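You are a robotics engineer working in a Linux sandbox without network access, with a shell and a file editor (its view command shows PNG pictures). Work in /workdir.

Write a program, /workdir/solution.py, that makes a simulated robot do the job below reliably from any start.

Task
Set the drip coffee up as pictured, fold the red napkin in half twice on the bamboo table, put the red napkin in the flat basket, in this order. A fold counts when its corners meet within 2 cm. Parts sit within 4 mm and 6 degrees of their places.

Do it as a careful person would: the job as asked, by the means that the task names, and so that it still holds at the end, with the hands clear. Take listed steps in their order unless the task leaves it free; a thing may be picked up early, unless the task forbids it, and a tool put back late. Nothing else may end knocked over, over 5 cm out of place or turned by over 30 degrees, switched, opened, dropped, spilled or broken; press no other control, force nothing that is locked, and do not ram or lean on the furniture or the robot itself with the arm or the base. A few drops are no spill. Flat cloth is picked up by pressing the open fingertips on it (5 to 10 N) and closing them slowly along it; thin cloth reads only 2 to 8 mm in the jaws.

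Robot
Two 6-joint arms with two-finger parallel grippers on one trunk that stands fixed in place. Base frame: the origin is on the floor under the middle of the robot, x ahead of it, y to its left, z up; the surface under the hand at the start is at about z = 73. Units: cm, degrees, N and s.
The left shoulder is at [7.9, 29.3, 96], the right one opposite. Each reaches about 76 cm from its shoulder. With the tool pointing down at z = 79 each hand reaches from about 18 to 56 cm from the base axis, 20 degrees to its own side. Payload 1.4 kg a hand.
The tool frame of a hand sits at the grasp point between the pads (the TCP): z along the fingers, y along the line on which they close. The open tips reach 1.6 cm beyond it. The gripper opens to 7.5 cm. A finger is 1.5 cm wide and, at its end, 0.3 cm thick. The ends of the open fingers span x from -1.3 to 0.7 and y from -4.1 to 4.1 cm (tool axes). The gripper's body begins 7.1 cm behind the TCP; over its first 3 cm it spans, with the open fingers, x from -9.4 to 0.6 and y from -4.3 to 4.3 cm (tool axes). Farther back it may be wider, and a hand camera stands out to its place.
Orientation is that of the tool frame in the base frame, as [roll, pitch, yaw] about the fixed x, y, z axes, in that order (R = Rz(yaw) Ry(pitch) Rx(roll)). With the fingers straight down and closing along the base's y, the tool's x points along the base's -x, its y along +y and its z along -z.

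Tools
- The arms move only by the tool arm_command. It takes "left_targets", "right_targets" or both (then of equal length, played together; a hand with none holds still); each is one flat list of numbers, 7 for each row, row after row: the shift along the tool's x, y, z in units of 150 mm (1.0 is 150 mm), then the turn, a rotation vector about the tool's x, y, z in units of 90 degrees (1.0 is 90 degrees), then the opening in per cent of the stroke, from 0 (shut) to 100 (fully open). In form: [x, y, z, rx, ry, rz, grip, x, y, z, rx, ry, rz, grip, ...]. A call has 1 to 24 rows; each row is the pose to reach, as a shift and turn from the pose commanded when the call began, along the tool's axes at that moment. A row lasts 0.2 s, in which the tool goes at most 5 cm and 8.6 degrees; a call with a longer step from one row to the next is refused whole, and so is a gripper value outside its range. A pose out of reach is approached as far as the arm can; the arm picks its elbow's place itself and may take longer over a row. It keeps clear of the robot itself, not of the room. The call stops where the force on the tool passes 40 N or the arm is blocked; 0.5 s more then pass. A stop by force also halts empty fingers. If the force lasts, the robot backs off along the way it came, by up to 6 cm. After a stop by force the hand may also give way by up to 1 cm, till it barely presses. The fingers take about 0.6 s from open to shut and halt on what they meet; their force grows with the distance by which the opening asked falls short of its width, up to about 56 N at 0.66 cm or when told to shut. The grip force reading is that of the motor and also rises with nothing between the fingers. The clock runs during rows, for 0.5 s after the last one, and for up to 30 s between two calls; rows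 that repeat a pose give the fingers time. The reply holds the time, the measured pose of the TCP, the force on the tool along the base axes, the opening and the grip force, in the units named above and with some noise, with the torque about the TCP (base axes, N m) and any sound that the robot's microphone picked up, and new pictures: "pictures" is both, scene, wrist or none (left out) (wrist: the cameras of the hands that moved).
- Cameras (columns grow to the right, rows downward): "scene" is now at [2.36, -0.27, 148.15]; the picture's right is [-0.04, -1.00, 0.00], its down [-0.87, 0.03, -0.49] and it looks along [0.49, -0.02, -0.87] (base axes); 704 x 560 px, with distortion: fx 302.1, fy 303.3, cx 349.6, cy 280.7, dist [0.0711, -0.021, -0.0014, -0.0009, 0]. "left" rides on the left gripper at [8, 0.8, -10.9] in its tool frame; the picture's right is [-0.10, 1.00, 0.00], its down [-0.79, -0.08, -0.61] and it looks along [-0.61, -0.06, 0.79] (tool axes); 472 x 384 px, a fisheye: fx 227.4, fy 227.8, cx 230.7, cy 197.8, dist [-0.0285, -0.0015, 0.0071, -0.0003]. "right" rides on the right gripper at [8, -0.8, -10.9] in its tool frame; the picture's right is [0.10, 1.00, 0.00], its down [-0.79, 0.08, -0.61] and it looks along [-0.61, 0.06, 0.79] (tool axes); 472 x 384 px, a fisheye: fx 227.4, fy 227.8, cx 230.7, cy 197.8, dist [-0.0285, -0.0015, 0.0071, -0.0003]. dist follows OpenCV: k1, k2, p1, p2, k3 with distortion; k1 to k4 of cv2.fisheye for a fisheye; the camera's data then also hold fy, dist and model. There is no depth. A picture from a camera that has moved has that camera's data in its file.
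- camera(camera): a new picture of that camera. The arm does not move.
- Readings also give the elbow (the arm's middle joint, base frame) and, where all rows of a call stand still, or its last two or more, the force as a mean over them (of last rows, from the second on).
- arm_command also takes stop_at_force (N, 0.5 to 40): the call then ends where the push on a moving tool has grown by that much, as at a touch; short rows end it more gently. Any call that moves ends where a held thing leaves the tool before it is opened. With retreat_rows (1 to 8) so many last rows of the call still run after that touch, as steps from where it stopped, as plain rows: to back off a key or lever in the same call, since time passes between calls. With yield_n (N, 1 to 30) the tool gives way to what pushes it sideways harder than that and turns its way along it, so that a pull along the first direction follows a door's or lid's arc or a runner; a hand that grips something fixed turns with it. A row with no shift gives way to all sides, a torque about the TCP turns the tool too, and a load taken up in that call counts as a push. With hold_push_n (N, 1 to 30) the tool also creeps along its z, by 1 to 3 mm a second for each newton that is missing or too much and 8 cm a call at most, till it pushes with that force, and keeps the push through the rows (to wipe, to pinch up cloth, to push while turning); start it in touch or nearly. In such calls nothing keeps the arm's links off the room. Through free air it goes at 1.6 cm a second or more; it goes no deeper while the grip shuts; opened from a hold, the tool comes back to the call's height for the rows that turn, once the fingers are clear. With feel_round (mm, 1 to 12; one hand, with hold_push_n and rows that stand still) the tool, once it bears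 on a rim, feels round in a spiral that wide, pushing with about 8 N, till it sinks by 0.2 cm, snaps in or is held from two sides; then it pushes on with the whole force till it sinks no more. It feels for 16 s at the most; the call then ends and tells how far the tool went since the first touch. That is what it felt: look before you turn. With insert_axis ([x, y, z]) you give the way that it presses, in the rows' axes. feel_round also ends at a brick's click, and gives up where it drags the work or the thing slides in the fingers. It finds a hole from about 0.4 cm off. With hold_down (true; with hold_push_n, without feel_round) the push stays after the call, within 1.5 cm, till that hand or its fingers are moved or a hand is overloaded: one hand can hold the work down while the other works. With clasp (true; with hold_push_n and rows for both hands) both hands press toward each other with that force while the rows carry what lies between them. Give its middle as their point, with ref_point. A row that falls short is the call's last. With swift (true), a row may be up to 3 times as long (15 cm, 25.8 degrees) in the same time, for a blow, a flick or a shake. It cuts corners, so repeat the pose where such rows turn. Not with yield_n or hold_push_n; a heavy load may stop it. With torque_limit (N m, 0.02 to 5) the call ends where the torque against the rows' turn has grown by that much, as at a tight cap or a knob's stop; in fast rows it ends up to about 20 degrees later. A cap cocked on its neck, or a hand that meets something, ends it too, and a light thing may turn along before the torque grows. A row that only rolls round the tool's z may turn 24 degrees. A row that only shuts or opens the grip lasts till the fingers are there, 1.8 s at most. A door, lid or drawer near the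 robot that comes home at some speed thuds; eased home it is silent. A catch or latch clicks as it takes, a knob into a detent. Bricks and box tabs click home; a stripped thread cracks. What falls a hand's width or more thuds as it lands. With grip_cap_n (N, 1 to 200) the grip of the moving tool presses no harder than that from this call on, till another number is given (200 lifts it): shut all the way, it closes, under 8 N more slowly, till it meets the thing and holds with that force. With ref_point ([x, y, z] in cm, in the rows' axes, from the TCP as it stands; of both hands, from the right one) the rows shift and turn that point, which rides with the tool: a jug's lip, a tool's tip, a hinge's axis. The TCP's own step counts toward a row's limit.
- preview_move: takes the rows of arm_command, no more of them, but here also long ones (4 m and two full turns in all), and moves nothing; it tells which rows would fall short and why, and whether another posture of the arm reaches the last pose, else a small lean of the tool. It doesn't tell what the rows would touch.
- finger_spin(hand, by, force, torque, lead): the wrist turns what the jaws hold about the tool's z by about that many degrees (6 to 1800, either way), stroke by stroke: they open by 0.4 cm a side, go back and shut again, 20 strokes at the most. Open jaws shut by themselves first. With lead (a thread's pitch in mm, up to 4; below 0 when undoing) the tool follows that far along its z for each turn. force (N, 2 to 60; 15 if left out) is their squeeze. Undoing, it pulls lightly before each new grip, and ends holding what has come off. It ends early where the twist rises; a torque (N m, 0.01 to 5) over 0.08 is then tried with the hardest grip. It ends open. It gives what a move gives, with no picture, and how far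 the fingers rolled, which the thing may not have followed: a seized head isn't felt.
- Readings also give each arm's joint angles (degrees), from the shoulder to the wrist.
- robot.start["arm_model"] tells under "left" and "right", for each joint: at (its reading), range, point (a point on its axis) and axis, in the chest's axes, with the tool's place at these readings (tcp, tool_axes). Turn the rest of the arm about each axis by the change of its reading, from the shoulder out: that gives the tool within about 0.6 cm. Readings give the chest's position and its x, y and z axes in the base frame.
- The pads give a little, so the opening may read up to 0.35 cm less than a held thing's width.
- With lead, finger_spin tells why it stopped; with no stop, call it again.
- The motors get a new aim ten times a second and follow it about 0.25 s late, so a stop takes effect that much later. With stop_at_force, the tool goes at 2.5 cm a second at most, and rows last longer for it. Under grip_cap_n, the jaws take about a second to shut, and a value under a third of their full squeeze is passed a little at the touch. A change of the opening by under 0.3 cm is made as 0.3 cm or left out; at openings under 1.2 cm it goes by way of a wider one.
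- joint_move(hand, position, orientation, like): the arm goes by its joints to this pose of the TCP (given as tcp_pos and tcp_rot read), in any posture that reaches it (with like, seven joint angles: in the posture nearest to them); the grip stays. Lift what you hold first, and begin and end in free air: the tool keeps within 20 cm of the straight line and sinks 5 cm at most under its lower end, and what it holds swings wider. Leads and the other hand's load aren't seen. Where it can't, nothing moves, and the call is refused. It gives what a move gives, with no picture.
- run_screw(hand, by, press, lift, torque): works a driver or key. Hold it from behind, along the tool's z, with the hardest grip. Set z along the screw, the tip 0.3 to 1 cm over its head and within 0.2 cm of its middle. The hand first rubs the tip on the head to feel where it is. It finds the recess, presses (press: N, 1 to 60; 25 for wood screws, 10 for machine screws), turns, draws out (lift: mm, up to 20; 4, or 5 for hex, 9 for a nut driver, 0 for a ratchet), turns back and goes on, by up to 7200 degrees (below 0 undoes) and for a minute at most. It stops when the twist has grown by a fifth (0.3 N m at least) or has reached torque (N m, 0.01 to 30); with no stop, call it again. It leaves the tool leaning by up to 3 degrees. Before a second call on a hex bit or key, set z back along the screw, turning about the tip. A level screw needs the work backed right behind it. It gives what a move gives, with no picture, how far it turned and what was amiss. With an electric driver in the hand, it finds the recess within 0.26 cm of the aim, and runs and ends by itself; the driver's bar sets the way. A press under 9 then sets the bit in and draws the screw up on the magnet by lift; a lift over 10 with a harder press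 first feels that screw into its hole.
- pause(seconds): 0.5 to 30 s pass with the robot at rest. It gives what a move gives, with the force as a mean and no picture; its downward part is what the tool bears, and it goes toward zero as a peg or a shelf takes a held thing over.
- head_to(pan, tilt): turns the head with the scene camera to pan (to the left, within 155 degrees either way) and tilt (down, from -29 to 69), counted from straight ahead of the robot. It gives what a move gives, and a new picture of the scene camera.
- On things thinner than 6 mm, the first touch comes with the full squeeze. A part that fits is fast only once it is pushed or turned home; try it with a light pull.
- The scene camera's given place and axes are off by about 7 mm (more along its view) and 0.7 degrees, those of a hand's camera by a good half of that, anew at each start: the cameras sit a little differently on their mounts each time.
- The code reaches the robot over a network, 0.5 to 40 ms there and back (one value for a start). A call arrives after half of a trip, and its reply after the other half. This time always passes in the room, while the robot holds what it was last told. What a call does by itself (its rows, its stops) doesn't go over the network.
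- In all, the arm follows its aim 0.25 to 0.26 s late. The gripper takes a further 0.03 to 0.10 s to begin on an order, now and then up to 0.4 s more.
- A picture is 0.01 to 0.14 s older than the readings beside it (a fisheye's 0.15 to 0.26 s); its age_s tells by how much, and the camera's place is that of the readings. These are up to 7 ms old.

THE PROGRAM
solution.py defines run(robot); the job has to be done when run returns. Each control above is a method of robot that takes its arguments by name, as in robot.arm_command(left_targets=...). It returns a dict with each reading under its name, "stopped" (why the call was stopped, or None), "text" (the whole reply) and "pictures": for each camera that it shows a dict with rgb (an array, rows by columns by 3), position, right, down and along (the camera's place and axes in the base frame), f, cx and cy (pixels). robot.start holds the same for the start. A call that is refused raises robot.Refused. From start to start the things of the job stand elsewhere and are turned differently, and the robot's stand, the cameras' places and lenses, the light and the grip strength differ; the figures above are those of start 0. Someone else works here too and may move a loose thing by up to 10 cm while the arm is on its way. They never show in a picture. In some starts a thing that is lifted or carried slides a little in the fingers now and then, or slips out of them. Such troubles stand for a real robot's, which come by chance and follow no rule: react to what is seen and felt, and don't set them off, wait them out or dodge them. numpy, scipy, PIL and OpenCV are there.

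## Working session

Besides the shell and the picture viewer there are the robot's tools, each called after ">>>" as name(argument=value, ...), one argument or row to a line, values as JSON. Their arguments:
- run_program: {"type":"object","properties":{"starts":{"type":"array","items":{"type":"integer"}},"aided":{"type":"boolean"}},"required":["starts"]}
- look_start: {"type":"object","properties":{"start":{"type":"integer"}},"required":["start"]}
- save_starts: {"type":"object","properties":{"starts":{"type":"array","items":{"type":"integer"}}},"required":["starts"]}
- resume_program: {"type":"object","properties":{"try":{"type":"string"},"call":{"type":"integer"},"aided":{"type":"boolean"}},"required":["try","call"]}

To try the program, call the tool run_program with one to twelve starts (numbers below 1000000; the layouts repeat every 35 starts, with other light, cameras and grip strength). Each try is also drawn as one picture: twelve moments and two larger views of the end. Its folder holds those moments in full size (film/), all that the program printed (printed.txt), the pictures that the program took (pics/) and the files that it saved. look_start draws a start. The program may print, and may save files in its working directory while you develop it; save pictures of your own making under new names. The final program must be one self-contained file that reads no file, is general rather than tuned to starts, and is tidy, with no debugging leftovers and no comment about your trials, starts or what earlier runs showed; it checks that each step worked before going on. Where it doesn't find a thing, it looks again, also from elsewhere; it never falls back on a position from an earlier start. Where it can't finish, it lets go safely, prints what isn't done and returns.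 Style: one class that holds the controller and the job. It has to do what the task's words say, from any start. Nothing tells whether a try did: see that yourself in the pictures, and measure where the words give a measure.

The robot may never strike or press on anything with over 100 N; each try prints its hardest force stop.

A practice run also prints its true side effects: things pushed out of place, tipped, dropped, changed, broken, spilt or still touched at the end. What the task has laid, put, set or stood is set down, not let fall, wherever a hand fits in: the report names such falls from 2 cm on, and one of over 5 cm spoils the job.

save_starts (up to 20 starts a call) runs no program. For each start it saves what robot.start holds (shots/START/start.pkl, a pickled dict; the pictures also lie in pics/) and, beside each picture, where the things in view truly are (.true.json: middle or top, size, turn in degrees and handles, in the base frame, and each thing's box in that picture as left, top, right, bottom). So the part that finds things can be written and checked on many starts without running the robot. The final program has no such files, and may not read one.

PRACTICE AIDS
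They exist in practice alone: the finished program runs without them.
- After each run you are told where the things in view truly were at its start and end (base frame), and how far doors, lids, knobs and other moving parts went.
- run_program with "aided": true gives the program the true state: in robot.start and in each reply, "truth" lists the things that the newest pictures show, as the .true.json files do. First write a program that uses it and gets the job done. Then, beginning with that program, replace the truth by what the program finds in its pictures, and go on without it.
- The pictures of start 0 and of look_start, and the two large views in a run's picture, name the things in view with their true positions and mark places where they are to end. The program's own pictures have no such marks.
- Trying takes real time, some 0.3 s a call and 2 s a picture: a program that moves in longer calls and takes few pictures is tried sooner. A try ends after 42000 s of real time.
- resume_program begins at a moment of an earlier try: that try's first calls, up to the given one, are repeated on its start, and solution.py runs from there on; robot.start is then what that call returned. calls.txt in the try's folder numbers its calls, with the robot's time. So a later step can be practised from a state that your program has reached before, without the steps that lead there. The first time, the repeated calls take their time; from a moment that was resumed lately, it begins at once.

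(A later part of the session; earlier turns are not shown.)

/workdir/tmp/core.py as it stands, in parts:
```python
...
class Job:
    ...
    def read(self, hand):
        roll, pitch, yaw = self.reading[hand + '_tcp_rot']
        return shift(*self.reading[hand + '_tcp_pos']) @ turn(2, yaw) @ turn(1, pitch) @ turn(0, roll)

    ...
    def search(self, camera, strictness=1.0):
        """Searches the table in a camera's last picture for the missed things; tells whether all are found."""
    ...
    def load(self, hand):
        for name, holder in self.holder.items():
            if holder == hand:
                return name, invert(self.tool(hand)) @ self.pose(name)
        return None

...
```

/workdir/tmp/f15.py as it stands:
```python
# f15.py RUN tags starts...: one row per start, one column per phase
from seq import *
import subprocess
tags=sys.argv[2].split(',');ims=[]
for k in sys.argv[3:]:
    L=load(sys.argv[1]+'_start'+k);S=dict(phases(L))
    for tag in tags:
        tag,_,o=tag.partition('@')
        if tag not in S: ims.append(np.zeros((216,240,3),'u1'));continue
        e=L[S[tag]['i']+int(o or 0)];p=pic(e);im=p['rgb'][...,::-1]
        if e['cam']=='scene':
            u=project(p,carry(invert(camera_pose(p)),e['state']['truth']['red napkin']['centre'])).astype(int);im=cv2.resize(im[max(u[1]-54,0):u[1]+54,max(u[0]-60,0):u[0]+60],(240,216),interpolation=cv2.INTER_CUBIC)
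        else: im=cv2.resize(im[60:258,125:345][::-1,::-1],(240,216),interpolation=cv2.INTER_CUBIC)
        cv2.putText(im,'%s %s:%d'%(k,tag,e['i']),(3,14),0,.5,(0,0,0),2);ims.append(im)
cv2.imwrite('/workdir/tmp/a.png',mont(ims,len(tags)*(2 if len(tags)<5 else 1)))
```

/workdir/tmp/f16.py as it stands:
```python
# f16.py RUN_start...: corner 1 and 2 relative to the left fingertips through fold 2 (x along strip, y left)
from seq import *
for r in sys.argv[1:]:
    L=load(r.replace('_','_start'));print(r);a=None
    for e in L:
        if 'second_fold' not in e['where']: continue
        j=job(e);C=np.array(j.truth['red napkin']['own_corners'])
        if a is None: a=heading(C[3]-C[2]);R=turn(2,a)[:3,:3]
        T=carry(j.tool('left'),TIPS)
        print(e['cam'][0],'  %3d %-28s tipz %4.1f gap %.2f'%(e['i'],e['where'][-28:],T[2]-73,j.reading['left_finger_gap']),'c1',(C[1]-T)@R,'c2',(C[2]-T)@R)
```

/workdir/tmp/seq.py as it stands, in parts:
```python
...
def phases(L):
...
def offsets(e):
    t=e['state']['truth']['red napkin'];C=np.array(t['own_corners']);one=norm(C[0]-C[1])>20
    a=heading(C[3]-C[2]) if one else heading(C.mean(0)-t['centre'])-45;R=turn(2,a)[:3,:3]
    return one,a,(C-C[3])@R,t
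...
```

```bash
cd /workdir/tmp; python3 f16.py 042_858 042_846 2>&1 | cut -c1-130 | head -40; python3 seq.py 043 F1 pinl pinr opnl F2 | sed 's/{.*}//' | cut -c1-100 | head -80; python3 f15.py 042 pinl@-4,pinl@-3,pinl@-2,pinl@-1,pinl 858 846 853 840
```

```text
042_858
l   118 second_fold>pinch>travel     tipz  9.2 gap 5.04 c1 [-0.19 -1.26 -8.92] c2 [-1.17  0.64 -9.12]
l   119 second_fold>pinch            tipz  4.8 gap 5.04 c1 [-0.05 -0.14 -4.54] c2 [-1.03  1.76 -4.74]
l   120 second_fold>pinch            tipz  1.9 gap 5.04 c1 [ 0.06  0.51 -1.59] c2 [-0.92  2.42 -1.79]
l   121 d_fold>pinch>pressed>pressed tipz  0.0 gap 5.03 c1 [0.3  1.78 0.37] c2 [-0.65  2.76  0.07]
l   122 second_fold>pinch            tipz  0.1 gap 0.18 c1 [0.2  1.09 0.12] c2 [-0.04  1.44  1.12]
l   123 second_fold>pinch>rise       tipz  1.2 gap 0.17 c1 [0.22 1.11 0.05] c2 [-0.23  2.    0.65]
r   124 second_fold>pinch>travel     tipz  1.4 gap 0.17 c1 [ 0.16  0.89 -0.41] c2 [-0.24  2.08  0.39]
r   125 second_fold>pinch            tipz  1.4 gap 0.17 c1 [ 0.16  0.89 -0.41] c2 [-0.24  2.08  0.39]
r   126 second_fold>pinch            tipz  1.4 gap 0.17 c1 [ 0.15  0.89 -0.41] c2 [-0.25  2.08  0.39]
r   127 d_fold>pinch>pressed>pressed tipz  1.4 gap 0.17 c1 [ 0.15  0.89 -0.41] c2 [-0.25  2.07  0.39]
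r   128 second_fold>pinch            tipz  1.4 gap 0.17 c1 [ 0.14  0.89 -0.41] c2 [-3.02  2.57 -1.01]
r   129 second_fold>pinch>rise       tipz  1.4 gap 0.17 c1 [ 0.14  0.89 -0.41] c2 [-3.13  2.48 -1.11]
l   130 second_fold>lead             tipz 11.1 gap 0.17 c1 [ 0.14  0.99 -0.27] c2 [ -1.93  -9.51 -10.17]
r   131 second_fold>lead             tipz 10.9 gap 0.17 c1 [ 0.25  0.76 -0.1 ] c2 [ -1.82  -9.74 -10.  ]
l   132 second_fold>lead             tipz  6.6 gap 0.17 c1 [ 0.28  0.89 -0.04] c2 [ -7.3  -10.36  -6.24]
r   133 second_fold>lead             tipz  6.6 gap 0.17 c1 [ 0.22  0.81 -0.02] c2 [ -7.37 -10.44  -6.22]
l   134 second_fold>lead             tipz  2.7 gap 0.17 c1 [ 0.22  0.89 -0.01] c2 [-9.15 -9.53  0.09]
r   135 second_fold>lead             tipz  2.7 gap 0.17 c1 [ 0.22  0.89 -0.01] c2 [-9.15 -9.53  0.09]
l   136 second_fold>lead             tipz  1.8 gap 0.17 c1 [0.27 0.89 0.  ] c2 [-9.59 -8.84  0.9 ]
r   137 second_fold>lead             tipz  1.8 gap 0.17 c1 [0.27 0.89 0.  ] c2 [-9.59 -8.84  0.9 ]
r   138 second_fold>lead             tipz  1.8 gap 0.17 c1 [0.27 0.89 0.  ] c2 [-9.59 -8.84  0.8 ]
r   139 second_fold>open_toward      tipz  1.8 gap 0.17 c1 [0.26 0.89 0.  ] c2 [-8.   -8.41  0.  ]
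r   140 second_fold>retire>rise      tipz  1.8 gap 0.17 c1 [0.26 0.89 0.  ] c2 [-8.09 -8.39  0.  ]
l   141 second_fold>lead             tipz  1.8 gap 0.17 c1 [0.26 0.97 0.01] c2 [-8.13 -8.51  0.01]
l   142 second_fold>open_toward      tipz  1.7 gap 3.02 c1 [-1.49  1.65 -0.  ] c2 [-11.1   -8.42  -0.  ]
l   143 second_fold>retire>rise      tipz  8.0 gap 3.02 c1 [-1.36  1.5  -6.31] c2 [-10.97  -8.57  -6.31]
l   144 second_fold>smooth>touch     tipz  2.5 gap 1.32 c1 [ 3.96  0.04 -0.76] c2 [ -5.65 -10.03  -0.76]
l   145 second_fold>smooth>touch     tipz  0.1 gap 1.33 c1 [3.98 0.18 1.4 ] c2 [-5.73 -9.87  1.6 ]
l   146 second_fold>smooth           tipz -0.0 gap 7.31 c1 [1.99 1.13 1.24] c2 [-8.76 -9.65  1.74]
l   147 second_fold>retire>rise      tipz  5.6 gap 7.31 c1 [ 2.03  0.98 -4.36] c2 [-8.72 -9.8  -3.86]
042_846
l   142 second_fold>pinch>travel     tipz  9.2 gap 5.01 c1 [-0.32 -0.79 -8.99] c2 [-1.83 -0.04 -9.09]
l   143 second_fold>pinch            tipz  4.8 gap 5.01 c1 [-0.17 -0.31 -4.58] c2 [-1.67  0.43 -4.68]
l   144 second_fold>pinch            tipz  1.8 gap 5.01 c1 [-0.08  0.61 -1.59] c2 [-1.59  1.35 -1.69]
l   145 d_fold>pinch>pressed>pressed tipz  0.4 gap 5.01 c1 [ 0.03  1.19 -0.1 ] c2 [-1.51  1.74 -0.3 ]
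l   146 second_fold>pinch            tipz  0.4 gap 0.22 c1 [-0.78  0.31  1.81] c2 [-0.78  0.31  1.61]
l   147 second_fold>pinch>rise       tipz  1.9 gap 0.22 c1 [-0.59  0.23  1.87] c2 [-0.69  0.24  1.67]
r   148 second_fold>pinch>travel     tipz  1.4 gap 0.22 c1 [-0.2   1.46  1.4 ] c2 [-0.21  1.36  1.3 ]
r   149 second_fold>pinch            tipz  1.4 gap 0.22 c1 [-0.2   1.46  1.4 ] c2 [-0.21  1.36  1.3 ]
875 {'inset2': (4.3, 1.0), 'deep2': 3.5, 'bias1': (-0.4, 0.5), 'inset4': 1 ['                       
   F1  #30 a  8 0-3  0.0,-0.4, 0.1 | 1-2  1.1,-0.7, 0.1
   pinl#36 a 11 0-3  0.4,-0.4, 0.0 | 1-2  0.3,-0.7,-0.1
   pinr#42 a 11 0-3  0.4,-0.3, 0.0 | 1-2  0.5, 0.1,-0.8
   opnl#57 a 36 c0  0.5, 0.1, 0.0 | c1 -3.4,-1.8, 2.5 | c2 -5.7,-0.9, 2.2 MAX 6.7 xy 6.3
   F2  #63 a 20 c0  0.5, 0.4, 0.0 | c1  3.6,-4.6, 2.6 | c2 -0.7,-2.3, 0.2 MAX 6.5 xy 5.9
878 {'inset2': (4.3, 1.0), 'deep2': 3.5, 'bias1': (-0.4, 0.5), 'inset4': 1 ['                       
   F1  #30 a  9 0-3  0.3,-0.9, 0.6 | 1-2  0.9,-0.7, 0.2
   pinr#36 a 10 0-3  0.2,-1.0, 0.6 | 1-2  0.5, 0.1, 0.1
   pinl#42 a 16 0-3  0.4,-0.8, 0.6 | 1-2  0.4, 0.1, 2.7
   opnl#57 a 20 c0  0.4, 0.2, 0.1 | c1  1.3,-2.0, 1.3 | c2 -9.7,-7.1, 0.8 MAX 12.5 xy 12.5
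   F2  #63 a 23 c0  0.2, 0.8, 0.0 | c1  1.9,-0.5, 0.3 | c2 -9.5,-6.9, 0.6 MAX 13.1 xy 13.1
879 {'inset2': (4.3, 1.0), 'deep2': 3.5, 'bias1': (-0.4, 0.5), 'inset4': 1 ['                       
   F1  #30 a 10 0-3  0.5,-1.0, 0.3 | 1-2  1.2,-1.1, 0.1
   pinl#36 a 14 0-3  0.8,-1.1, 0.2 | 1-2  0.3, 1.5,-0.2
   pinr#42 a 12 0-3  0.9,-1.1, 0.2 | 1-2 -0.7, 1.3,-1.0
   opnl#57 a 17 c0  0.9,-0.2, 0.0 | c1  0.5,-1.5, 1.1 | c2  0.1,-3.3, 1.3 MAX 3.5 xy 3.3
   F2  #63 a 16 c0  0.9, 0.1, 0.0 | c1  0.5,-1.6, 1.1 | c2  0.5,-3.4, 0.6 MAX 3.5 xy 3.5
885 {'inset2': (4.3, 1.0), 'deep2': 3.5, 'bias1': (-0.4, 0.5), 'inset4': 1 ['                       
   F1  #30 a 12 0-3 -0.2,-0.8, 0.1 | 1-2  0.7,-1.3, 0.1
   pinr#36 a 12 0-3 -0.2,-0.8, 0.1 | 1-2  0.5,-0.9, 0.1
   pinl#42 a 17 0-3 -0.1,-0.6, 0.2 | 1-2  0.5,-1.5, 0.6
   opnl#57 a 16 c0 -0.1, 0.1, 0.1 | c1 -0.9,-4.4, 2.6 | c2 -1.1,-3.5, 2.7 MAX 5.3 xy 4.6
   F2  #63 a 13 c0 -0.3, 0.5, 0.0 | c1  3.3,-1.8, 0.7 | c2  2.5,-2.6, 0.6 MAX 4.3 xy 4.2
888 {'inset2': (4.3, 1.0), 'deep2': 3.5, 'bias1': (-0.4, 0.5), 'inset4': 1 ['                       
   F1  #28 a  6 0-3  0.3,-0.8, 0.2 | 1-2  3.4, 0.6, 0.0
   pinl#34 a  7 0-3  0.4,-0.3, 0.1 | 1-2  2.1, 1.0, 0.9
   pinr#40 a  9 0-3  0.4,-0.4, 0.1 | 1-2  2.8, 1.4,-0.1
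   opnl#55 a 29 c0  0.3, 0.5, 0.0 | c1 -0.7, 1.1, 1.4 | c2 -3.3, 0.9, 2.6 MAX 4.4 xy 3.6
   F2  #61 a 27 c0  0.2, 0.7, 0.0 | c1 -0.4, 1.2, 0.7 | c2 -1.5, 1.6, 1.1 MAX 2.5 xy 2.2
889 {'inset2': (4.3, 1.0), 'deep2': 3.5, 'bias1': (-0.4, 0.5), 'inset4': 1 ['                       
   F1  #30 a 15 0-3  0.4,-0.4, 0.4 | 1-2  3.1, 0.2, 0.0
   pinr#36 a 16 0-3  0.4,-0.3, 0.3 | 1-2  1.7, 0.4,-0.6
   pinl#42 a 23 0-3  0.4,-0.1, 0.2 | 1-2  0.5,-0.6, 0.4
   opnl#57 a  9 c0  0.1, 1.2, 0.0 | c1  0.3,-2.3, 4.6 | c2  0.0,-0.4, 1.0 MAX 5.8 xy 3.5
   F2  #63 a  7 c0  0.1, 1.3, 0.0 | c1  4.2,-1.4, 0.0 | c2  0.0, 0.0, 0.3 MAX 4.9 xy 4.9
890 {'inset2': (4.3, 1.0), 'deep2': 3.5, 'bias1': (-0.4, 0.5), 'inset4': 1 ['                       
   F1  #30 a 10 0-3  0.7,-1.2, 0.1 | 1-2  2.2, 0.9,-0.2
   pinl#36 a 10 0-3  1.2,-1.3, 0.1 | 1-2  2.8, 1.0, 2.2
   pinr#42 a 12 0-3  1.3,-1.3, 0.0 | 1-2  4.2, 2.0, 0.1
   opnl#57 a 17 c0  1.3,-0.8, 0.0 | c1  0.7,-1.5, 2.0 | c2 -2.1,-0.1, 1.5 MAX 3.8 xy 3.5
   F2  #63 a 13 c0  1.3,-0.5, 0.0 | c1  4.9,-1.5, 0.0 | c2 -0.1, 0.0, 0.1 MAX 5.2 xy 5.2
893 {'inset2': (4.3, 1.0), 'deep2': 3.5, 'bias1': (-0.4, 0.5), 'inset4': 1 ['                       
   F1  #30 a  8 0-3  0.2,-1.1, 0.4 | 1-2  3.5,-0.4, 0.1
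   pinr#36 a  9 0-3  0.2,-1.1, 0.4 | 1-2  2.0,-0.3, 0.1
   pinl#42 a 18 0-3  0.2,-0.8, 0.2 | 1-2 -0.4,-1.8, 0.9
   opnl#57 a 15 c0  0.1, 0.2, 0.0 | c1  0.1,-3.3, 0.6 | c2 -2.1,-2.5, 1.4 MAX 3.7 xy 3.5
   F2  #63 a 15 c0  0.1, 0.4, 0.0 | c1  0.1,-3.0, 0.3 | c2 -1.8,-1.6, 0.7 MAX 3.4 xy 3.4
894 {'inset2': (4.3, 1.0), 'deep2': 3.5, 'bias1': (-0.4, 0.5), 'inset4': 1 ["the napkin's corner is 
   F1  #28 a  9 0-3 -0.1,-0.6, 0.1 | 1-2  1.1,-0.3, 0.3
   pinl#34 a 11 0-3  0.6,-0.6, 0.2 | 1-2  0.1, 0.3, 0.0
897 {'inset2': (4.3, 1.0), 'deep2': 3.5, 'bias1': (-0.4, 0.5), 'inset4': 1 ['                       
   F1  #30 a 19 0-3 -0.8, 0.2, 0.6 | 1-2  0.7,-1.5,-0.1
   pinr#36 a 16 0-3 -0.7, 0.2, 0.5 | 1-2  3.6,-6.4, 1.4
   pinl#42 a 17 0-3 -0.8, 0.5, 0.3 | 1-2 -0.4,-5.9, 0.1
   opnl#57 a 45 c0 -5.2, 4.3, 0.0 | c1 -9.7,-4.4, 2.4 | c2 -0.8,-1.5, 3.5 MAX 10.9 xy 10.6
   F2  #63 a 38 c0 -5.9, 3.5, 0.0 | c1 -7.7,-5.1, 2.3 | c2  2.1,-3.4, 1.3 MAX 10.7 xy 10.6
900 {'inset2': (4.3, 1.0), 'deep2': 3.5, 'bias1': (-0.4, 0.5), 'inset4': 1 ['                       
   F1  #30 a  8 0-3 -0.1, 0.1, 0.6 | 1-2  1.1,-0.8, 0.2
   pinl#36 a  9 0-3  0.0, 0.0, 0.6 | 1-2  0.0, 0.1, 1.9
   pinr#42 a  8 0-3  0.1,-0.0, 0.5 | 1-2  0.6, 0.9, 2.4
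   opnl#57 a 12 c0  0.0, 1.1, 0.0 | c1  0.6,-0.1, 1.7 | c2 -1.6,-0.8, 2.2 MAX 3.3 xy 2.5
   F2  #63 a 10 c0 -0.1, 1.3, 0.0 | c1  0.6, 0.1, 1.1 | c2 -0.0,-0.7, 0.9 MAX 2.2 xy 2.0
903 {'inset2': (4.3, 1.0), 'deep2': 3.5, 'bias1': (-0.4, 0.5), 'inset4': 1 ['                       
   F1  #30 a  9 0-3  0.3,-0.0, 0.1 | 1-2  1.7,-0.5, 0.3
   pinr#36 a 10 0-3  0.4,-0.3, 0.1 | 1-2  1.6, 0.0, 0.1
   pinl#42 a 12 0-3 -0.2, 1.0, 0.0 | 1-2  0.0, 0.1,-0.1
   opnl#57 a 14 c0 -0.3, 2.2, 0.0 | c1 -2.4, 0.7, 2.7 | c2 -3.2,-0.0, 1.2 MAX 3.9 xy 3.7
   F2  #63 a 13 c0 -0.2, 2.5, 0.0 | c1 -2.2, 1.2, 2.3 | c2 -3.1,-0.0, 0.9 MAX 3.9 xy 3.8
```

View /workdir/tmp/a.png

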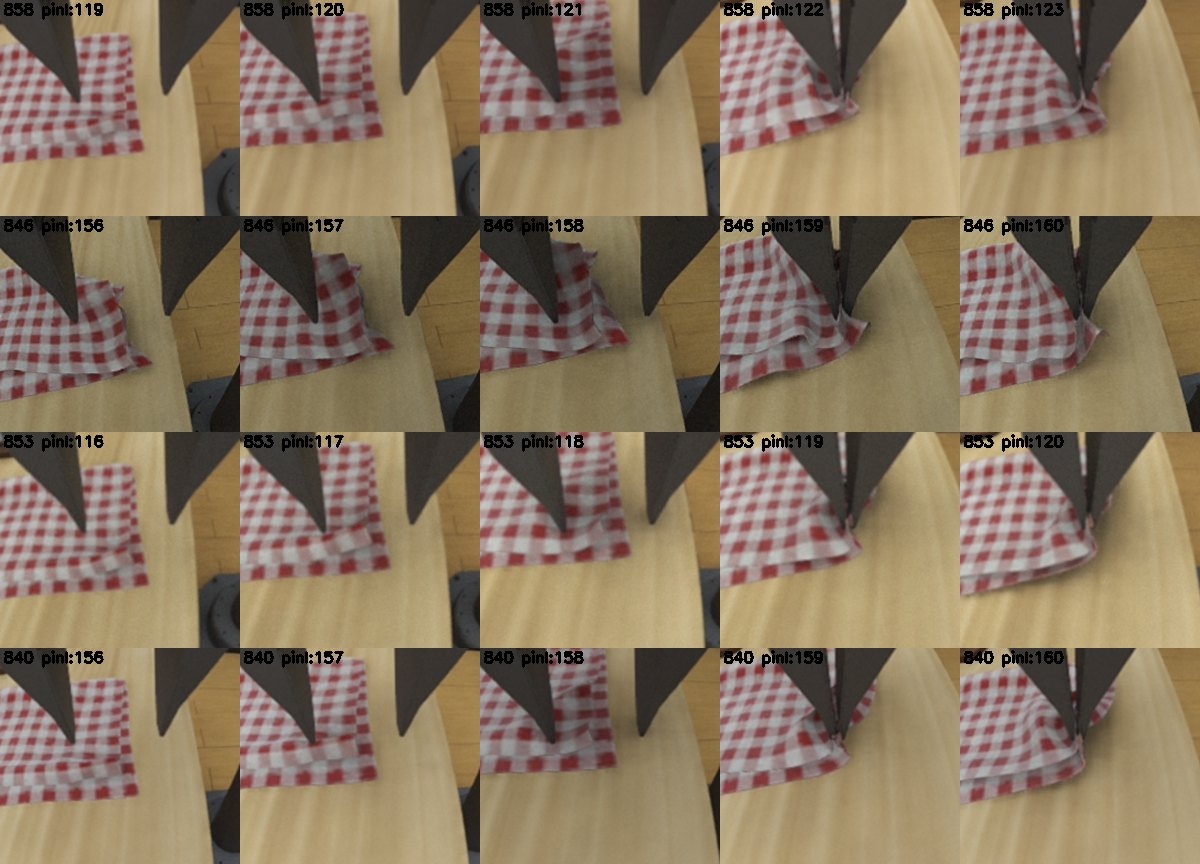

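```bash
cd /workdir/tmp; cat > f18.py <<'E'
# f18.py RUN...: left gap in fold 1 and fold 2, and whether corner 2 came along
from seq import *
import re
for run in sys.argv[1:]:
  for d in sorted(glob.glob('/workdir/runs/'+run+'*')):
    o=open(d+'/out.txt').read().split('\n')
    def g(pat,h): return [float(re.search(r'gap (\S+)',l).group(1)) for l in o if l[:1]=='#' and re.search(pat+' '+h+' ',l)]
    L=load(d.split('/')[-1]);S=dict(phases(L))
    if 'opnl' not in S or 'F1' not in S: continue
    one,a,C,t=offsets(S['opnl']);_,_,C1,_=offsets(S['F1'])
    a1=g('first_fold>lead','l');a2=g('second_fold>lead','l');b2=g('second_fold>lead','r')
    m=[l for l in o if l.startswith('@ pressed l')]
    print(d[-12:],'g1 %.3f g2 %.3f r %.3f'%(np.mean(a1[:6]),np.mean(a2[:4]),np.mean(b2[:4])),'MISS' if norm(C[2]-C[1])>6 else '    ','F1 1-2 %4.1f %4.1f'%tuple((C1[1]-C1[2])[:2]),m[-1][12:60])
E
python3 f18.py 037 038 041 042 043
```

```text
037_start736 g1 0.170 g2 0.200 r 0.260      F1 1-2  1.5 -1.4 obs 34 miss [0.11 0.01] z 0.14 roll 1.4 [ 0. 13.
037_start737 g1 0.190 g2 0.230 r 0.300      F1 1-2  2.1 -1.3 obs 34 miss [0.08 0.16] z 0.07 roll 1.1 [ 0. 13.
037_start740 g1 0.190 g2 0.200 r 0.090      F1 1-2  1.2 -1.8 obs 34 miss [-0.15 -0.07] z 0.08 roll 1.3 [ 0. 1
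037_start741 g1 0.190 g2 0.170 r 0.290      F1 1-2  2.4 -1.6 obs 34 miss [-0.01  0.06] z 0.26 roll 1.3 [ 0. 1
037_start742 g1 0.190 g2 0.220 r 0.908      F1 1-2  1.7 -1.2 obs 34 miss [-0.01  0.03] z 0.14 roll 0.9 [ 2.52
037_start744 g1 0.160 g2 0.200 r 0.400      F1 1-2  1.6 -0.3 obs 34 miss [ 0.07 -0.05] z 0.12 roll 1.1 [ 0. 1
037_start747 g1 0.180 g2 0.180 r 0.390      F1 1-2  1.7 -0.2 obs 34 miss [0.15 0.1 ] z 0.18 roll 1.4 [ 0. 13.
037_start751 g1 0.180 g2 0.220 r 0.160      F1 1-2  1.3 -1.8 obs 34 miss [ 0.13 -0.03] z 0.05 roll 1.6 [ 0. 1
037_start752 g1 0.190 g2 0.195 r 0.210      F1 1-2  1.3 -2.1 obs 34 miss [ 0.13 -0.05] z 0.07 roll 1.0 [ 0. 1
037_start756 g1 0.180 g2 0.180 r 0.240      F1 1-2  1.3 -2.5 obs 34 miss [-0.09 -0.  ] z -0.10 roll 1.1 [ 0. 
037_start758 g1 0.190 g2 0.160 r 0.358      F1 1-2  2.9 -1.1 obs 34 miss [ 0.08 -0.05] z 0.36 roll 2.8 [ 0. 1
038_start770 g1 0.210 g2 0.210 r 0.240      F1 1-2  0.9 -1.6 obs 175 miss [ 0.08 -0.13] z 0.04 roll 1.4 [ 0. 
038_start772 g1 0.190 g2 0.220 r 0.240      F1 1-2  1.1 -1.4 obs 114 miss [0.06 0.  ] z 0.04 roll 1.2 [ 0. 13
038_start773 g1 0.170 g2 0.280 r 0.230      F1 1-2  1.0 -1.3 obs 138 miss [0.19 0.  ] z 0.05 roll 1.4 [ 0. 13
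038_start776 g1 0.185 g2 0.180 r 0.910      F1 1-2  1.2 -1.1 obs 113 miss [-0.11  0.11] z 0.66 roll 1.0 [ 0. 
038_start777 g1 0.180 g2 0.200 r 0.230      F1 1-2  0.9 -1.0 obs 143 miss [-0.02  0.04] z 0.02 roll 0.7 [ 0.7
038_start778 g1 0.183 g2 0.200 r 0.150      F1 1-2  0.8 -1.8 obs 193 miss [0.05 0.01] z 0.12 roll 0.8 [ 3.44 
038_start779 g1 0.170 g2 0.190 r 0.240      F1 1-2  1.0 -1.4 obs 119 miss [-0.04  0.04] z 0.10 roll 1.2 [ 0. 
038_start783 g1 0.200 g2 0.230 r 0.290      F1 1-2  0.6 -2.4 obs 109 miss [ 0.06 -0.03] z 0.02 roll 0.8 [ 0. 
038_start786 g1 0.195 g2 0.223 r 0.260      F1 1-2  1.6 -0.3 obs 108 miss [-0.15 -0.06] z 0.02 roll 2.9 [ 0. 
038_start792 g1 0.180 g2 0.180 r 0.230      F1 1-2  1.1 -2.1 obs 155 miss [ 0.18 -0.07] z -0.04 roll 1.4 [ 0.
038_start796 g1 0.190 g2 0.190 r 0.230      F1 1-2  2.2 -0.5 obs 132 miss [ 0.15 -0.09] z 0.31 roll 1.6 [ 0. 
038_start799 g1 0.170 g2 0.210 r 0.170      F1 1-2  2.2  0.3 obs 149 miss [ 0.16 -0.03] z 0.08 roll 2.0 [ 0. 
041_start805 g1 0.173 g2 0.208 r 0.170      F1 1-2  0.6 -3.1 obs 78 miss [0.05 0.09] z -0.21 roll 0.8 [-0. 10
041_start806 g1 0.170 g2 0.200 r 0.240      F1 1-2  0.9 -1.0 obs 78 miss [0.06 0.04] z -0.34 roll 1.0 [-0. 10
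041_start807 g1 0.170 g2 0.240 r 0.880      F1 1-2  0.6 -2.3 obs 78 miss [-0.04  0.08] z 0.06 roll 1.5 [-0. 1
041_start808 g1 0.190 g2 0.150 r 0.190 MISS F1 1-2  0.9 -3.5 obs 80 miss [ 0.02 -0.08] z -0.11 roll 0.7 [-0. 
041_start811 g1 0.183 g2 0.160 r 0.390 MISS F1 1-2  1.6 -2.6 obs 83 miss [-0.11 -0.07] z -0.03 roll -0.9 [-0.
041_start812 g1 0.190 g2 0.190 r 0.890      F1 1-2  0.8 -0.5 obs 78 miss [ 0.17 -0.03] z 0.06 roll 1.8 [-0. 1
041_start814 g1 0.180 g2 0.200 r 0.730      F1 1-2  0.4 -2.7 obs 86 miss [-0.   -0.11] z 0.08 roll 0.5 [-0. 1
041_start821 g1 0.180 g2 0.210 r 0.160      F1 1-2  1.0 -2.9 obs 83 miss [ 0.01 -0.09] z 0.10 roll 0.2 [-8.8 
041_start826 g1 0.200 g2 0.170 r 0.230      F1 1-2  0.8 -0.7 obs 86 miss [-0.01 -0.02] z -0.02 roll 1.0 [-0. 
041_start831 g1 0.210 g2 0.210 r 0.210      F1 1-2  1.4 -1.6 obs 86 miss [0.03 0.  ] z -0.22 roll 0.6 [-0. 10
041_start834 g1 0.180 g2 0.220 r 0.230      F1 1-2  0.9  0.1 obs 89 miss [-0.05  0.04] z -0.19 roll 0.7 [-0. 
041_start838 g1 0.180 g2 0.180 r 0.140 MISS F1 1-2  0.6 -0.6 obs 86 miss [ 0.08 -0.09] z -0.05 roll -0.1 [-0.
042_start840 g1 0.200 g2 0.200 r 0.200      F1 1-2  1.0 -1.8 obs 189 miss [-0.06 -0.05] z -0.24 roll -1.3 [-0
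042_start843 g1 0.180 g2 0.220 r 1.040      F1 1-2  0.2 -0.8 obs 138 miss [0.05 0.01] z -0.13 roll -0.7 [-0. 
042_start846 g1 0.195 g2 0.220 r 0.170      F1 1-2  1.5 -0.7 obs 189 miss [ 0.01 -0.05] z 0.40 roll 0.2 [-0. 
042_start849 g1 0.160 g2 0.240 r 0.200      F1 1-2  0.4 -2.0 obs 153 miss [-0.12  0.  ] z 0.02 roll 0.3 [-0. 
042_start852 g1 0.170 g2 0.170 r 0.210      F1 1-2  2.6 -0.5 obs 154 miss [-0.07 -0.18] z -0.06 roll -1.2 [-0
042_start853 g1 0.200 g2 0.200 r 0.270      F1 1-2  0.9 -1.6 obs 149 miss [0.17 0.02] z -0.04 roll -1.3 [-0. 
042_start854 g1 0.183 g2 0.170 r 0.960      F1 1-2  0.9 -0.9 obs 146 miss [0.21 0.  ] z -0.35 roll -0.0 [-0. 
042_start858 g1 0.180 g2 0.170 r 0.868 MISS F1 1-2  1.0 -1.9 obs 152 miss [0.19 0.01] z -0.23 roll -1.0 [-0. 
042_start861 g1 0.195 g2 0.170 r 0.240      F1 1-2  3.0  0.6 obs 142 miss [ 0.19 -0.02] z -0.37 roll -0.5 [-0
042_start864 g1 0.190 g2 0.190 r 0.220      F1 1-2  0.9 -2.1 obs 228 miss [-0.04 -0.04] z 0.22 roll -0.9 [-0.
042_start869 g1 0.180 g2 0.230 r 0.230      F1 1-2  1.7 -0.2 obs 169 miss [-0.03 -0.1 ] z -0.03 roll 0.0 [-0.
042_start874 g1 0.180 g2 0.160 r 0.240      F1 1-2  1.8  0.1 obs 151 miss [-0.17 -0.04] z -0.37 roll -0.3 [-0
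043_start875 g1 0.180 g2 0.220 r 0.180      F1 1-2  1.1 -0.7 obs 34 miss [0.11 0.02] z 0.10 roll 1.3 [ 0. 13.
043_start878 g1 0.190 g2 0.880 r 0.260 MISS F1 1-2  0.9 -0.7 obs 40 miss [-0.15  0.03] z 0.06 roll 1.6 [-0.18
043_start879 g1 0.150 g2 0.280 r 0.220      F1 1-2  1.2 -1.1 obs 34 miss [ 0.05 -0.02] z 0.10 roll 1.2 [ 0. 1
043_start885 g1 0.180 g2 0.220 r 0.290      F1 1-2  0.7 -1.3 obs 40 miss [-0.17 -0.03] z 0.22 roll 1.0 [ 1.49
043_start888 g1 0.183 g2 0.220 r 0.190      F1 1-2  3.4  0.6 obs 32 miss [-0.03 -0.11] z 0.06 roll 0.7 [ 0. 1
043_start889 g1 0.180 g2 0.220 r 0.220      F1 1-2  3.1  0.2 obs 40 miss [0.09 0.05] z 0.31 roll 1.2 [ 0.53 4
043_start890 g1 0.220 g2 0.220 r 0.190      F1 1-2  2.2  0.9 obs 34 miss [0.14 0.03] z -0.06 roll 4.2 [ 0. 13
043_start893 g1 0.180 g2 0.180 r 0.965      F1 1-2  3.5 -0.4 obs 40 miss [ 0.11 -0.06] z 0.30 roll 1.3 [-0.42
043_start897 g1 0.190 g2 0.190 r 0.260 MISS F1 1-2  0.7 -1.5 obs 40 miss [ 0.05 -0.07] z 0.15 roll 1.2 [14.74
043_start900 g1 0.180 g2 0.220 r 0.220      F1 1-2  1.1 -0.8 obs 34 miss [0.09 0.  ] z 0.04 roll 1.1 [ 0. 13.
043_start903 g1 0.190 g2 0.190 r 0.150      F1 1-2  1.7 -0.5 obs 40 miss [-0.19  0.08] z -0.34 roll 5.2 [ 0.2
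```

```bash
cd /workdir; ls runs/038_start770 tmp/src_v14 | head -40; for r in 037_start736 038_start770 041_start805 042_start840; do grep -h "^V=dict" runs/$r/*.py 2>/dev/null | cut -c1-900; echo; done; grep -n "V=dict" -r tmp/src_v1*/ | cut -c1-700; grep -n "@ level" runs/042_start858/out.txt | tail -22; grep -n "@ level\|pressed l" runs/041_start808/out.txt | sed -n 1,30p | cut -c1-100
```

```text
runs/038_start770:
calls.txt
coffee.pkl
film
film.png
log.pkl
out.txt
pics
printed.txt
solution.py

tmp/src_v14:
10_geom.py
20_shapes.py
30_vision.py
35_search.py
40_plan.py
45_cloth.py
50_class.py
60_coffee.py
70_napkin.py
80_run.py
V=dict(levels=8,slack=.25,force=8,force2=6,share=.2,follow=.4,margin=3.7,gap1=5,deep1=3.5,up1=24,way1=((8,8.5),(2,5)),hold1=(5.0,3.5),inset1=(1.4,1.2),bias1=(.3,.85),low1=3,thick=.15,order2=[['right'],['left']],open1=3,fore1=.9,up2=13,up3=22,wait2=1.3,lean2=44,out2=(0,-.3),gap2=5,deep2=3.3,inset2=(2.0,1.6),far=47,over2=0,low2=1.6,way2=((-7,6.5),(-3,2.6)),open2=3,fore2=3.2,smooth=('left',),behind=5.8,past=.6,inset4=.3,lean4=4,roll4=2.5,inset3=7,reach3=49,end3=-4.5,iron=1,z3=2.5,z4=4.5,low3=2.3,speed3=1.5,deep3=7.2,gap3=5,coffee=1,cap=950)

V=dict(levels=8,slack=.25,force=8,force2=6,share=.2,follow=.4,margin=3.7,gap1=5,deep1=3.5,up1=24,way1=((8,6.5),(3,3.2)),hold1=(3.6,3.0),inset1=(1.4,1.2),bias1=(-.2,.35),low1=2,thick=.15,order2=[['right'],['left']],open1=3,fore1=.9,up2=13,up3=22,wait2=1.3,lean2=44,out2=(0,-.3),gap2=5,deep2=3.3,inset2=(2.0,1.6),far=47,over2=0,low2=1.6,way2=((-7,6.5),(-3,2.6)),open2=3,fore2=3.2,smooth=('left',),behind=5.8,past=.6,inset4=.3,lean4=4,roll4=2.5,inset3=7,reach3=49,end3=-6.4,iron=1,z3=3.5,z4=5.5,low3=2.3,speed3=1.5,deep3=8.5,gap3=5,coffee=1,cap=840)

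V=dict(aside=17,levels=8,slack=.25,force=8,force2=6,share=.2,follow=.4,margin=3.7,room1=3,near1=27,gap1=5,deep1=3.5,up1=24,way1=((8,6.5),(3,3.2)),hold1=(3.6,3.6),inset1=(1.4,1.2),bias1=(-.4,.35),low1=2,thick=.15,open1=3,fore1=.9,inset5=2.0,up2=13,up3=22,wait2=1.3,lean2=44,out2=0,loose2=.3,gap2=5,deep2=3.3,inset2=(2.0,1.2),far=47,over2=-.4,low2=1.6,way2=((-7,6.5),(-3,2.6)),open2=3,fore2=3.2,behind=6.9,past=.5,gap4=1.3,lift4=.2,follow4=.55,inset4=1.0,lean4=4,deep3=3,gap3=7.4,tests='',coffee=0,cap=840)

V=dict(aside=17,levels=8,slack=.25,force=8,force2=6,share=.2,follow=.4,margin=3.7,room1=3,near1=27,gap1=5,deep1=3.5,up1=24,way1=((8,6.5),(3,3.2)),hold1=(3.6,3.1),inset1=(1.4,1.2),bias1=(-.4,.9),low1=2,thick=.15,open1=3,fore1=.9,cone=0,turn1=35,wider=1.6,drift=.7,wide2=13.5,up2=13,up3=22,wait2=1.3,lean2=44,out2=0,deep2=3.3,inset2=(2.4,1.2),far=47,over2=-.4,low2=1.6,way2=((-7,6.5),(-3,2.6)),open2=3,fore2=3.2,behind=6.9,past=.5,gap4=1.3,lift4=.2,follow4=.55,inset4=1.0,lean4=4,deep3=2.1,high3=5,fore3=4,low3=1.8,open3=4,pat=1,lean5=3,gap5=7,stages=2,force5=6,speed5=1.3,lane=10.5,yaw5=-115,hang=0,high4=4,high5=6.5,speed3=1.2,end3=8,coffee=1,cap=860)

340:@ level l 0.47 F8>-0.0
366:@ level r -0.75 F5>1.2
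368:@ level r 0.18 F6>0.0
455:@ level l -0.61 F2>1.2
457:@ level l -1.01 F5>1.2
459:@ level l 1.03 F7>-0.7
461:@ level l 1.06 F9>-0.7
463:@ level l 0.63 F9>-0.7
465:@ level l -1.16 F10>0.4
467:@ level l -0.94 F9>0.4
469:@ level l -0.40 F9>0.0
509:@ level l -0.18 F2>0.0
514:@ level l -1.02 F6>1.2
516:@ level l -0.61 F7>1.2
518:@ level l 0.73 F7>-0.7
520:@ level l -0.24 F7>0.0
542:@ level r 0.99 F4>-1.2
544:@ level r -1.25 F6>0.7
546:@ level r -0.98 F7>0.7
548:@ level r 1.11 F8>-0.4
550:@ level r -1.06 F9>0.3
552:@ level r 0.06 F9>-0.0
36:@ level l -0.90 F8>1.2 r -0.15 F7>0.0
39:@ level l 0.86 F10>-0.7 r 0.15 F7>0.0
42:@ level l 0.61 F10>-0.0 r -0.03 F8>0.0
47:#16 t39 w213 first_fold>pinch>pressed>pressed l 1 [34.97 30.23 74.73] lag [0. 0. 0.] F [-1.8, -1.
49:@ pressed l obs 9 miss [ 0.03 -0.13] z 0.16 roll 1.0 [ 0.06 19.45  0.  ]
152:@ level l -1.10 F8>1.2
154:@ level l -0.72 F10>1.2
156:@ level l -0.84 F9>1.2
158:@ level l 1.05 F9>-0.7
160:@ level l -0.55 F9>0.4
162:@ level l 0.00 F8>0.0
165:#54 t132 w1048 second_fold>pinch>pressed>pressed l 1 [34.96 11.16 74.75] lag [0. 0. 0.] F [-0.9,
166:@ pressed l obs 38 miss [ 0.12 -0.14] z 0.14 roll 0.5 [ 0. 13.  0.]
189:@ level r -0.63 F6>1.2
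191:@ level r 0.33 F8>-0.0
281:@ level l 0.85 F4>-1.2
283:@ level l -1.28 F6>0.7
285:@ level l -1.00 F7>0.7
287:@ level l 1.29 F9>-0.4
289:@ level l 0.69 F10>-0.4
291:@ level l -1.21 F9>0.3
293:@ level l -1.24 F9>0.3
295:@ level l -1.01 F10>0.3
298:#109 t248 w2218 trial>pinch>pressed>pressed l 1 [48.77 11.89 74.44] lag [0. 0. 0.] F [-2.1, -0.3
299:@ pressed l obs 69 miss [-0.02 -0.2 ] z -0.17 roll 0.0 [-0. 10.  0.]
334:@ level l 0.73 F4>-1.2
336:@ level l -0.86 F8>0.7
338:@ level l 1.09 F8>-0.4
340:@ level l -0.31 F10>0.0
343:#129 t294 w2605 trial>pinch>pressed>pressed l 1 [46.76  8.33 74.5 ] lag [0. 0. 0.] F [-2.8, 0.6,
```

```bash
cd /workdir; for r in 041_start808 041_start811 041_start838 042_start858 042_start853 038_start770; do echo $r; grep -B4 -A5 "pressed>pressed l\|pinch>pressed l" runs/$r/out.txt | grep "second_fold\|d_fold\|@" | cut -c1-190 | head -14; done
```

```text
041_start808
@ pressed l obs 9 miss [ 0.03 -0.13] z 0.16 roll 1.0 [ 0.06 19.45  0.  ]
@ pressed r obs 9 miss [0.03 0.  ] z -0.01 roll 1.1 [ 0.06 19.46  0.  ]
#53 t131 w1039 second_fold>pinch>press l 5 [34.85 11.16 74.8 ] lag [0. 0. 0.] F [-1.9, 0.6, 8.5] gap 4.96 0.1 
@ level l 0.00 F8>0.0
#54 t132 w1048 second_fold>pinch>pressed>pressed l 1 [34.96 11.16 74.75] lag [0. 0. 0.] F [-0.9, 0.8, 8.4] gap 4.96 0.0 
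@ pressed l obs 38 miss [ 0.12 -0.14] z 0.14 roll 0.5 [ 0. 13.  0.]
#55 t136 w1098 second_fold>pinch l 17 [37.04 10.69 74.85] lag [0. 0. 0.] F [-2.4, 0.5, 8.1] gap 0.15 58.1 
@ level l -1.01 F10>0.3
@ pressed l obs 69 miss [-0.02 -0.2 ] z -0.17 roll 0.0 [-0. 10.  0.]
@ level l -0.31 F10>0.0
@ pressed l obs 80 miss [ 0.02 -0.08] z -0.11 roll 0.7 [-0. 10.  0.]
041_start811
@ pressed l obs 9 miss [-0.1   0.08] z 0.13 roll 0.6 [-0.1  12.75  0.  ]
@ pressed r obs 9 miss [0.08 0.19] z 0.26 roll 0.8 [-0.1  12.76  0.  ]
#55 t132 w1069 second_fold>pinch>press l 5 [31.64  5.23 75.03] lag [0. 0. 0.] F [-1.4, 1.3, 10.0] gap 5.04 0.0 
@ level l 0.26 F10>-0.0
#56 t133 w1078 second_fold>pinch>pressed>pressed l 1 [31.06  5.1  74.74] lag [0. 0. 0.] F [-0.9, 3.0, 8.9] gap 5.04 0.0 
@ pressed l obs 38 miss [ 0.01 -0.09] z 0.13 roll 1.8 [ 0. 13.  0.]
#57 t137 w1133 second_fold>pinch l 17 [32.9   4.66 74.78] lag [0. 0. 0.] F [-2.3, 0.8, 9.8] gap 0.16 24.9 
@ level l -0.36 F8>0.0
@ pressed l obs 72 miss [-0.03  0.1 ] z 0.02 roll 1.4 [-0. 10.  0.]
@ level l 0.11 F10>-0.0
@ pressed l obs 83 miss [-0.11 -0.07] z -0.03 roll -0.9 [-0. 10.  0.]
041_start838
@ pressed l obs 9 miss [ 0.08 -0.16] z 0.03 roll 1.1 [-0.08 14.1   0.  ]
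@ pressed r obs 9 miss [-0.02  0.19] z 0.08 roll 1.0 [-0.08 14.11  0.  ]
#54 t132 w1083 second_fold>pinch>press l 5 [29.19  4.44 74.91] lag [0. 0. 0.] F [-1.0, 1.0, 9.2] gap 5.0 0.0 
@ level l 0.36 F9>-0.0
#55 t133 w1092 second_fold>pinch>pressed>pressed l 1 [29.12  4.51 74.82] lag [0. 0. 0.] F [-2.2, 2.3, 9.0] gap 5.0 0.1 
@ pressed l obs 38 miss [0.06 0.04] z 0.21 roll 1.6 [ 0. 13.  0.]
#56 t137 w1149 second_fold>pinch l 17 [31.22  3.83 74.88] lag [0. 0. 0.] F [-3.2, 0.7, 8.8] gap 0.61 13.8 
@ level l 0.39 F9>-0.0
@ pressed l obs 72 miss [0.08 0.08] z 0.16 roll 0.8 [-0. 10.  0.]
@ level l -0.41 F8>0.0
@ pressed l obs 86 miss [ 0.08 -0.09] z -0.05 roll -0.1 [-0. 10.  0.]
042_start858
@ pressed l obs 96 miss [-0.09  0.  ] z 0.15 roll 1.0 [ 0.04 20.97  0.  ]
@ pressed r obs 96 miss [-0.14 -0.  ] z 0.06 roll 1.2 [ 0.04 20.98  0.  ]
#163 t381 w1802 second_fold>pinch>press l 5 [40.47 16.14 74.64] lag [0. 0. 0.] F [-2.7, 0.4, 7.7] gap 5.03 0.1 
@ level l 0.47 F8>-0.0
#164 t382 w1810 second_fold>pinch>pressed>pressed l 1 [40.45 16.14 74.63] lag [0. 0. 0.] F [-1.6, 0.7, 8.2] gap 5.03 0.0 
@ pressed l obs 121 miss [ 0.11 -0.01] z 0.03 roll 1.6 [ 0. 13.  0.]
#165 t386 w1853 second_fold>pinch l 17 [42.88 16.15 74.67] lag [0. 0. 0.] F [-3.1, 0.0, 8.3] gap 0.18 52.5 
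@ level l -0.40 F9>0.0
@ pressed l obs 152 miss [0.19 0.01] z -0.23 roll -1.0 [-0. 10.  0.]
042_start853
@ pressed l obs 93 miss [-0.07 -0.04] z 0.11 roll 0.9 [ 0.05 20.98  0.  ]
@ pressed r obs 93 miss [ 0.09 -0.11] z 0.03 roll 1.3 [ 0.05 20.98  0.  ]
#149 t334 w1808 second_fold>pinch>press l 5 [36.08 18.74 74.62] lag [0. 0. 0.] F [-1.8, 0.5, 9.9] gap 4.95 0.0 
@ level l 0.26 F10>-0.0
#150 t334 w1818 second_fold>pinch>pressed>pressed l 1 [36.11 18.73 74.63] lag [0. 0. 0.] F [-1.3, 0.6, 9.2] gap 4.95 0.0 
@ pressed l obs 118 miss [ 0.15 -0.1 ] z 0.03 roll 1.2 [ 0. 13.  0.]
#151 t338 w1869 second_fold>pinch l 17 [38.37 18.92 74.64] lag [0. 0. 0.] F [-1.3, -1.6, 9.0] gap 0.2 54.4 
@ level l -0.06 F9>0.0
@ pressed l obs 149 miss [0.17 0.02] z -0.04 roll -1.3 [-0. 10.  0.]
038_start770
@ pressed l obs 136 miss [0.07 0.12] z 0.09 roll 1.1 [ 0.   20.63  0.  ]
@ pressed r obs 136 miss [-0.05  0.04] z 0.12 roll 1.4 [ 0.   20.62  0.  ]
#195 t449 w2226 second_fold>pinch>press l 5 [30.58 18.33 74.69] lag [0. 0. 0.] F [-2.1, 0.9, 10.8] gap 5.01 0.3 
@ level l -0.08 F11>0.0
#196 t450 w2233 second_fold>pinch>pressed>pressed l 1 [30.53 18.38 74.67] lag [0. 0. 0.] F [-2.0, 1.3, 10.2] gap 5.01 0.7 
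@ pressed l obs 161 miss [ 0.07 -0.13] z 0.06 roll 1.6 [ 0. 13.  0.]
#197 t454 w2270 second_fold>pinch l 17 [32.94 18.06 74.63] lag [0. 0. 0.] F [-3.1, -0.9, 10.2] gap 0.21 52.3 
#232 t532 w2875 second_fold>pinch>press l 5 [30.65 17.97 74.65] lag [0. 0. 0.] F [-2.2, 0.9, 9.5] gap 5.01 0.1 
@ level l 0.24 F10>-0.0
#233 t532 w2883 second_fold>pinch>pressed>pressed l 1 [30.63 17.97 74.65] lag [0. 0. 0.] F [-2.6, 0.6, 8.6] gap 5.01 0.2 
@ pressed l obs 175 miss [ 0.08 -0.13] z 0.04 roll 1.4 [ 0. 13.  0.]
#234 t536 w2924 second_fold>pinch l 17 [32.64 17.75 74.67] lag [0. 0. 0.] F [-2.4, 0.2, 9.7] gap 0.36 9.8 
```

```bash
cd /workdir/tmp; cat > f18.py <<'E'
# f18.py RUN...: lever before the fold-2 left pinch, and whether corner 2 came along
from seq import *
import re
R=[]
for run in sys.argv[1:]:
  for d in sorted(glob.glob('/workdir/runs/'+run+'*')):
    o=open(d+'/out.txt').read().split('\n')
    L=load(d.split('/')[-1]);S=dict(phases(L))
    if 'opnl' not in S or 'F1' not in S: continue
    one,a,C,t=offsets(S['opnl']);_,_,C1,_=offsets(S['F1']);_,_,C2,_=offsets(S['pinl'])
    i=[n for n,l in enumerate(o) if l.startswith('@ level l') and any('second_fold>pinch>press l' in k for k in o[n-4:n])][-1]
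    R.append((float(o[i].split()[3]),d[-12:],'MISS' if norm(C[2]-C[1])>6 else '    ','F1 %4.1f %4.1f'%tuple((C1[1]-C1[2])[:2]),'pin %4.1f %4.1f %4.1f'%tuple(C2[1]-C2[2])))
for r in sorted(R): print(*r)
E
python3 f18.py 036 037 038 041 042 043
```

```text
-0.29 036_start723      F1  1.5 -0.3 pin -0.0  0.5  0.6
-0.28 042_start852      F1  2.6 -0.5 pin  0.5  0.6 -2.2
-0.25 038_start778      F1  0.8 -1.8 pin  0.1 -0.6  0.4
-0.22 042_start840      F1  1.0 -1.8 pin -0.1 -1.7  0.4
-0.19 041_start834      F1  0.9  0.1 pin  1.8  1.3 -0.2
-0.17 038_start772      F1  1.1 -1.4 pin -0.0 -0.2  0.2
-0.17 043_start897 MISS F1  0.7 -1.5 pin -0.4 -5.9  0.1
-0.16 042_start874      F1  1.8  0.1 pin -0.2 -0.3  1.8
-0.14 042_start854      F1  0.9 -0.9 pin  0.3 -1.6  1.7
-0.12 037_start747      F1  1.7 -0.2 pin  0.2  2.0  0.1
-0.11 041_start807      F1  0.6 -2.3 pin  1.6 -0.6 -0.9
-0.08 038_start773      F1  1.0 -1.3 pin  0.2  1.9  1.0
-0.08 038_start779      F1  1.0 -1.4 pin  0.0  0.1  0.3
-0.08 043_start878 MISS F1  0.9 -0.7 pin  0.4  0.1  2.7
-0.03 037_start736      F1  1.5 -1.4 pin  0.1  0.1 -0.2
-0.03 037_start741      F1  2.4 -1.6 pin  0.1 -0.1 -1.5
0.0 041_start808 MISS F1  0.9 -3.5 pin 10.4  4.1  1.0
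0.02 042_start864      F1  0.9 -2.1 pin  0.1  0.2  0.0
0.05 038_start799      F1  2.2  0.3 pin -0.3  1.6  1.4
0.06 038_start796      F1  2.2 -0.5 pin -0.2 -0.5  1.3
0.08 037_start742      F1  1.7 -1.2 pin -0.0 -0.4  1.3
0.09 038_start786      F1  1.6 -0.3 pin -0.2  1.6  0.3
0.09 042_start869      F1  1.7 -0.2 pin -0.2  1.4  0.0
0.1 042_start843      F1  0.2 -0.8 pin -0.1  0.0  1.3
0.13 038_start783      F1  0.6 -2.4 pin -0.2 -2.9  2.8
0.15 043_start885      F1  0.7 -1.3 pin  0.5 -1.5  0.6
0.16 038_start777      F1  0.9 -1.0 pin -0.0  0.3  0.2
0.16 043_start875      F1  1.1 -0.7 pin  0.3 -0.7 -0.1
0.17 036_start700      F1  1.5 -1.1 pin -0.2 -1.0  1.9
0.18 037_start744      F1  1.6 -0.3 pin -0.2  1.4  0.2
0.18 043_start889      F1  3.1  0.2 pin  0.5 -0.6  0.4
0.2 036_start705      F1  1.1 -0.7 pin  0.1  0.5  0.3
0.23 043_start893      F1  3.5 -0.4 pin -0.4 -1.8  0.9
0.24 038_start770      F1  0.9 -1.6 pin -0.1  0.8  1.1
0.26 038_start792      F1  1.1 -2.1 pin  0.6 -0.3  0.8
0.26 041_start811 MISS F1  1.6 -2.6 pin  6.0  1.1 -0.6
0.26 042_start853      F1  0.9 -1.6 pin  0.1  0.3 -0.2
0.29 036_start708      F1  1.5 -0.3 pin  0.1  0.4  0.0
0.31 036_start724      F1  1.1 -0.0 pin -0.0  2.2  0.0
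0.32 041_start814      F1  0.4 -2.7 pin -0.5 -0.6 -0.4
0.34 037_start752      F1  1.3 -2.1 pin  0.0 -0.6 -0.6
0.35 043_start900      F1  1.1 -0.8 pin  0.0  0.1  1.9
0.36 037_start740      F1  1.2 -1.8 pin -0.0 -0.1  1.1
0.36 041_start838 MISS F1  0.6 -0.6 pin 12.2  5.4  0.7
0.39 041_start821      F1  1.0 -2.9 pin -0.5 -0.6  2.3
0.4 041_start806      F1  0.9 -1.0 pin  1.6 -1.3 -0.3
0.41 041_start826      F1  0.8 -0.7 pin  3.2 -1.1  0.5
0.41 042_start846      F1  1.5 -0.7 pin  1.7  0.3  1.8
0.43 037_start751      F1  1.3 -1.8 pin  0.1 -0.2  1.0
0.45 041_start831      F1  1.4 -1.6 pin -1.2 -1.1 -1.1
0.46 037_start758      F1  2.9 -1.1 pin  0.2 -1.9 -0.5
0.47 042_start858 MISS F1  1.0 -1.9 pin  0.4 -0.9 -0.6
0.47 043_start879      F1  1.2 -1.1 pin  0.3  1.5 -0.2
0.48 042_start849      F1  0.4 -2.0 pin -0.4 -2.4  2.5
0.53 037_start737      F1  2.1 -1.3 pin  0.1 -0.8 -1.6
0.55 037_start756      F1  1.3 -2.5 pin -0.1 -2.1  1.2
0.62 036_start718      F1  1.4 -0.7 pin -0.1  0.1  1.9
0.62 042_start861      F1  3.0  0.6 pin  0.1  0.6  0.1
0.64 043_start888      F1  3.4  0.6 pin  2.1  1.0  0.9
0.64 043_start903      F1  1.7 -0.5 pin  0.0  0.1 -0.1
0.65 041_start805      F1  0.6 -3.1 pin  1.2 -1.4 -0.4
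0.66 041_start812      F1  0.8 -0.5 pin  1.1  0.2 -0.3
0.67 043_start890      F1  2.2  0.9 pin  2.8  1.0  2.2
0.7 036_start703      F1  1.5  0.3 pin  0.0  0.5  0.6
0.7 036_start727      F1  1.4 -0.8 pin  0.8  0.2  1.6
0.84 038_start776      F1  1.2 -1.1 pin  0.1  0.3 -0.1
```

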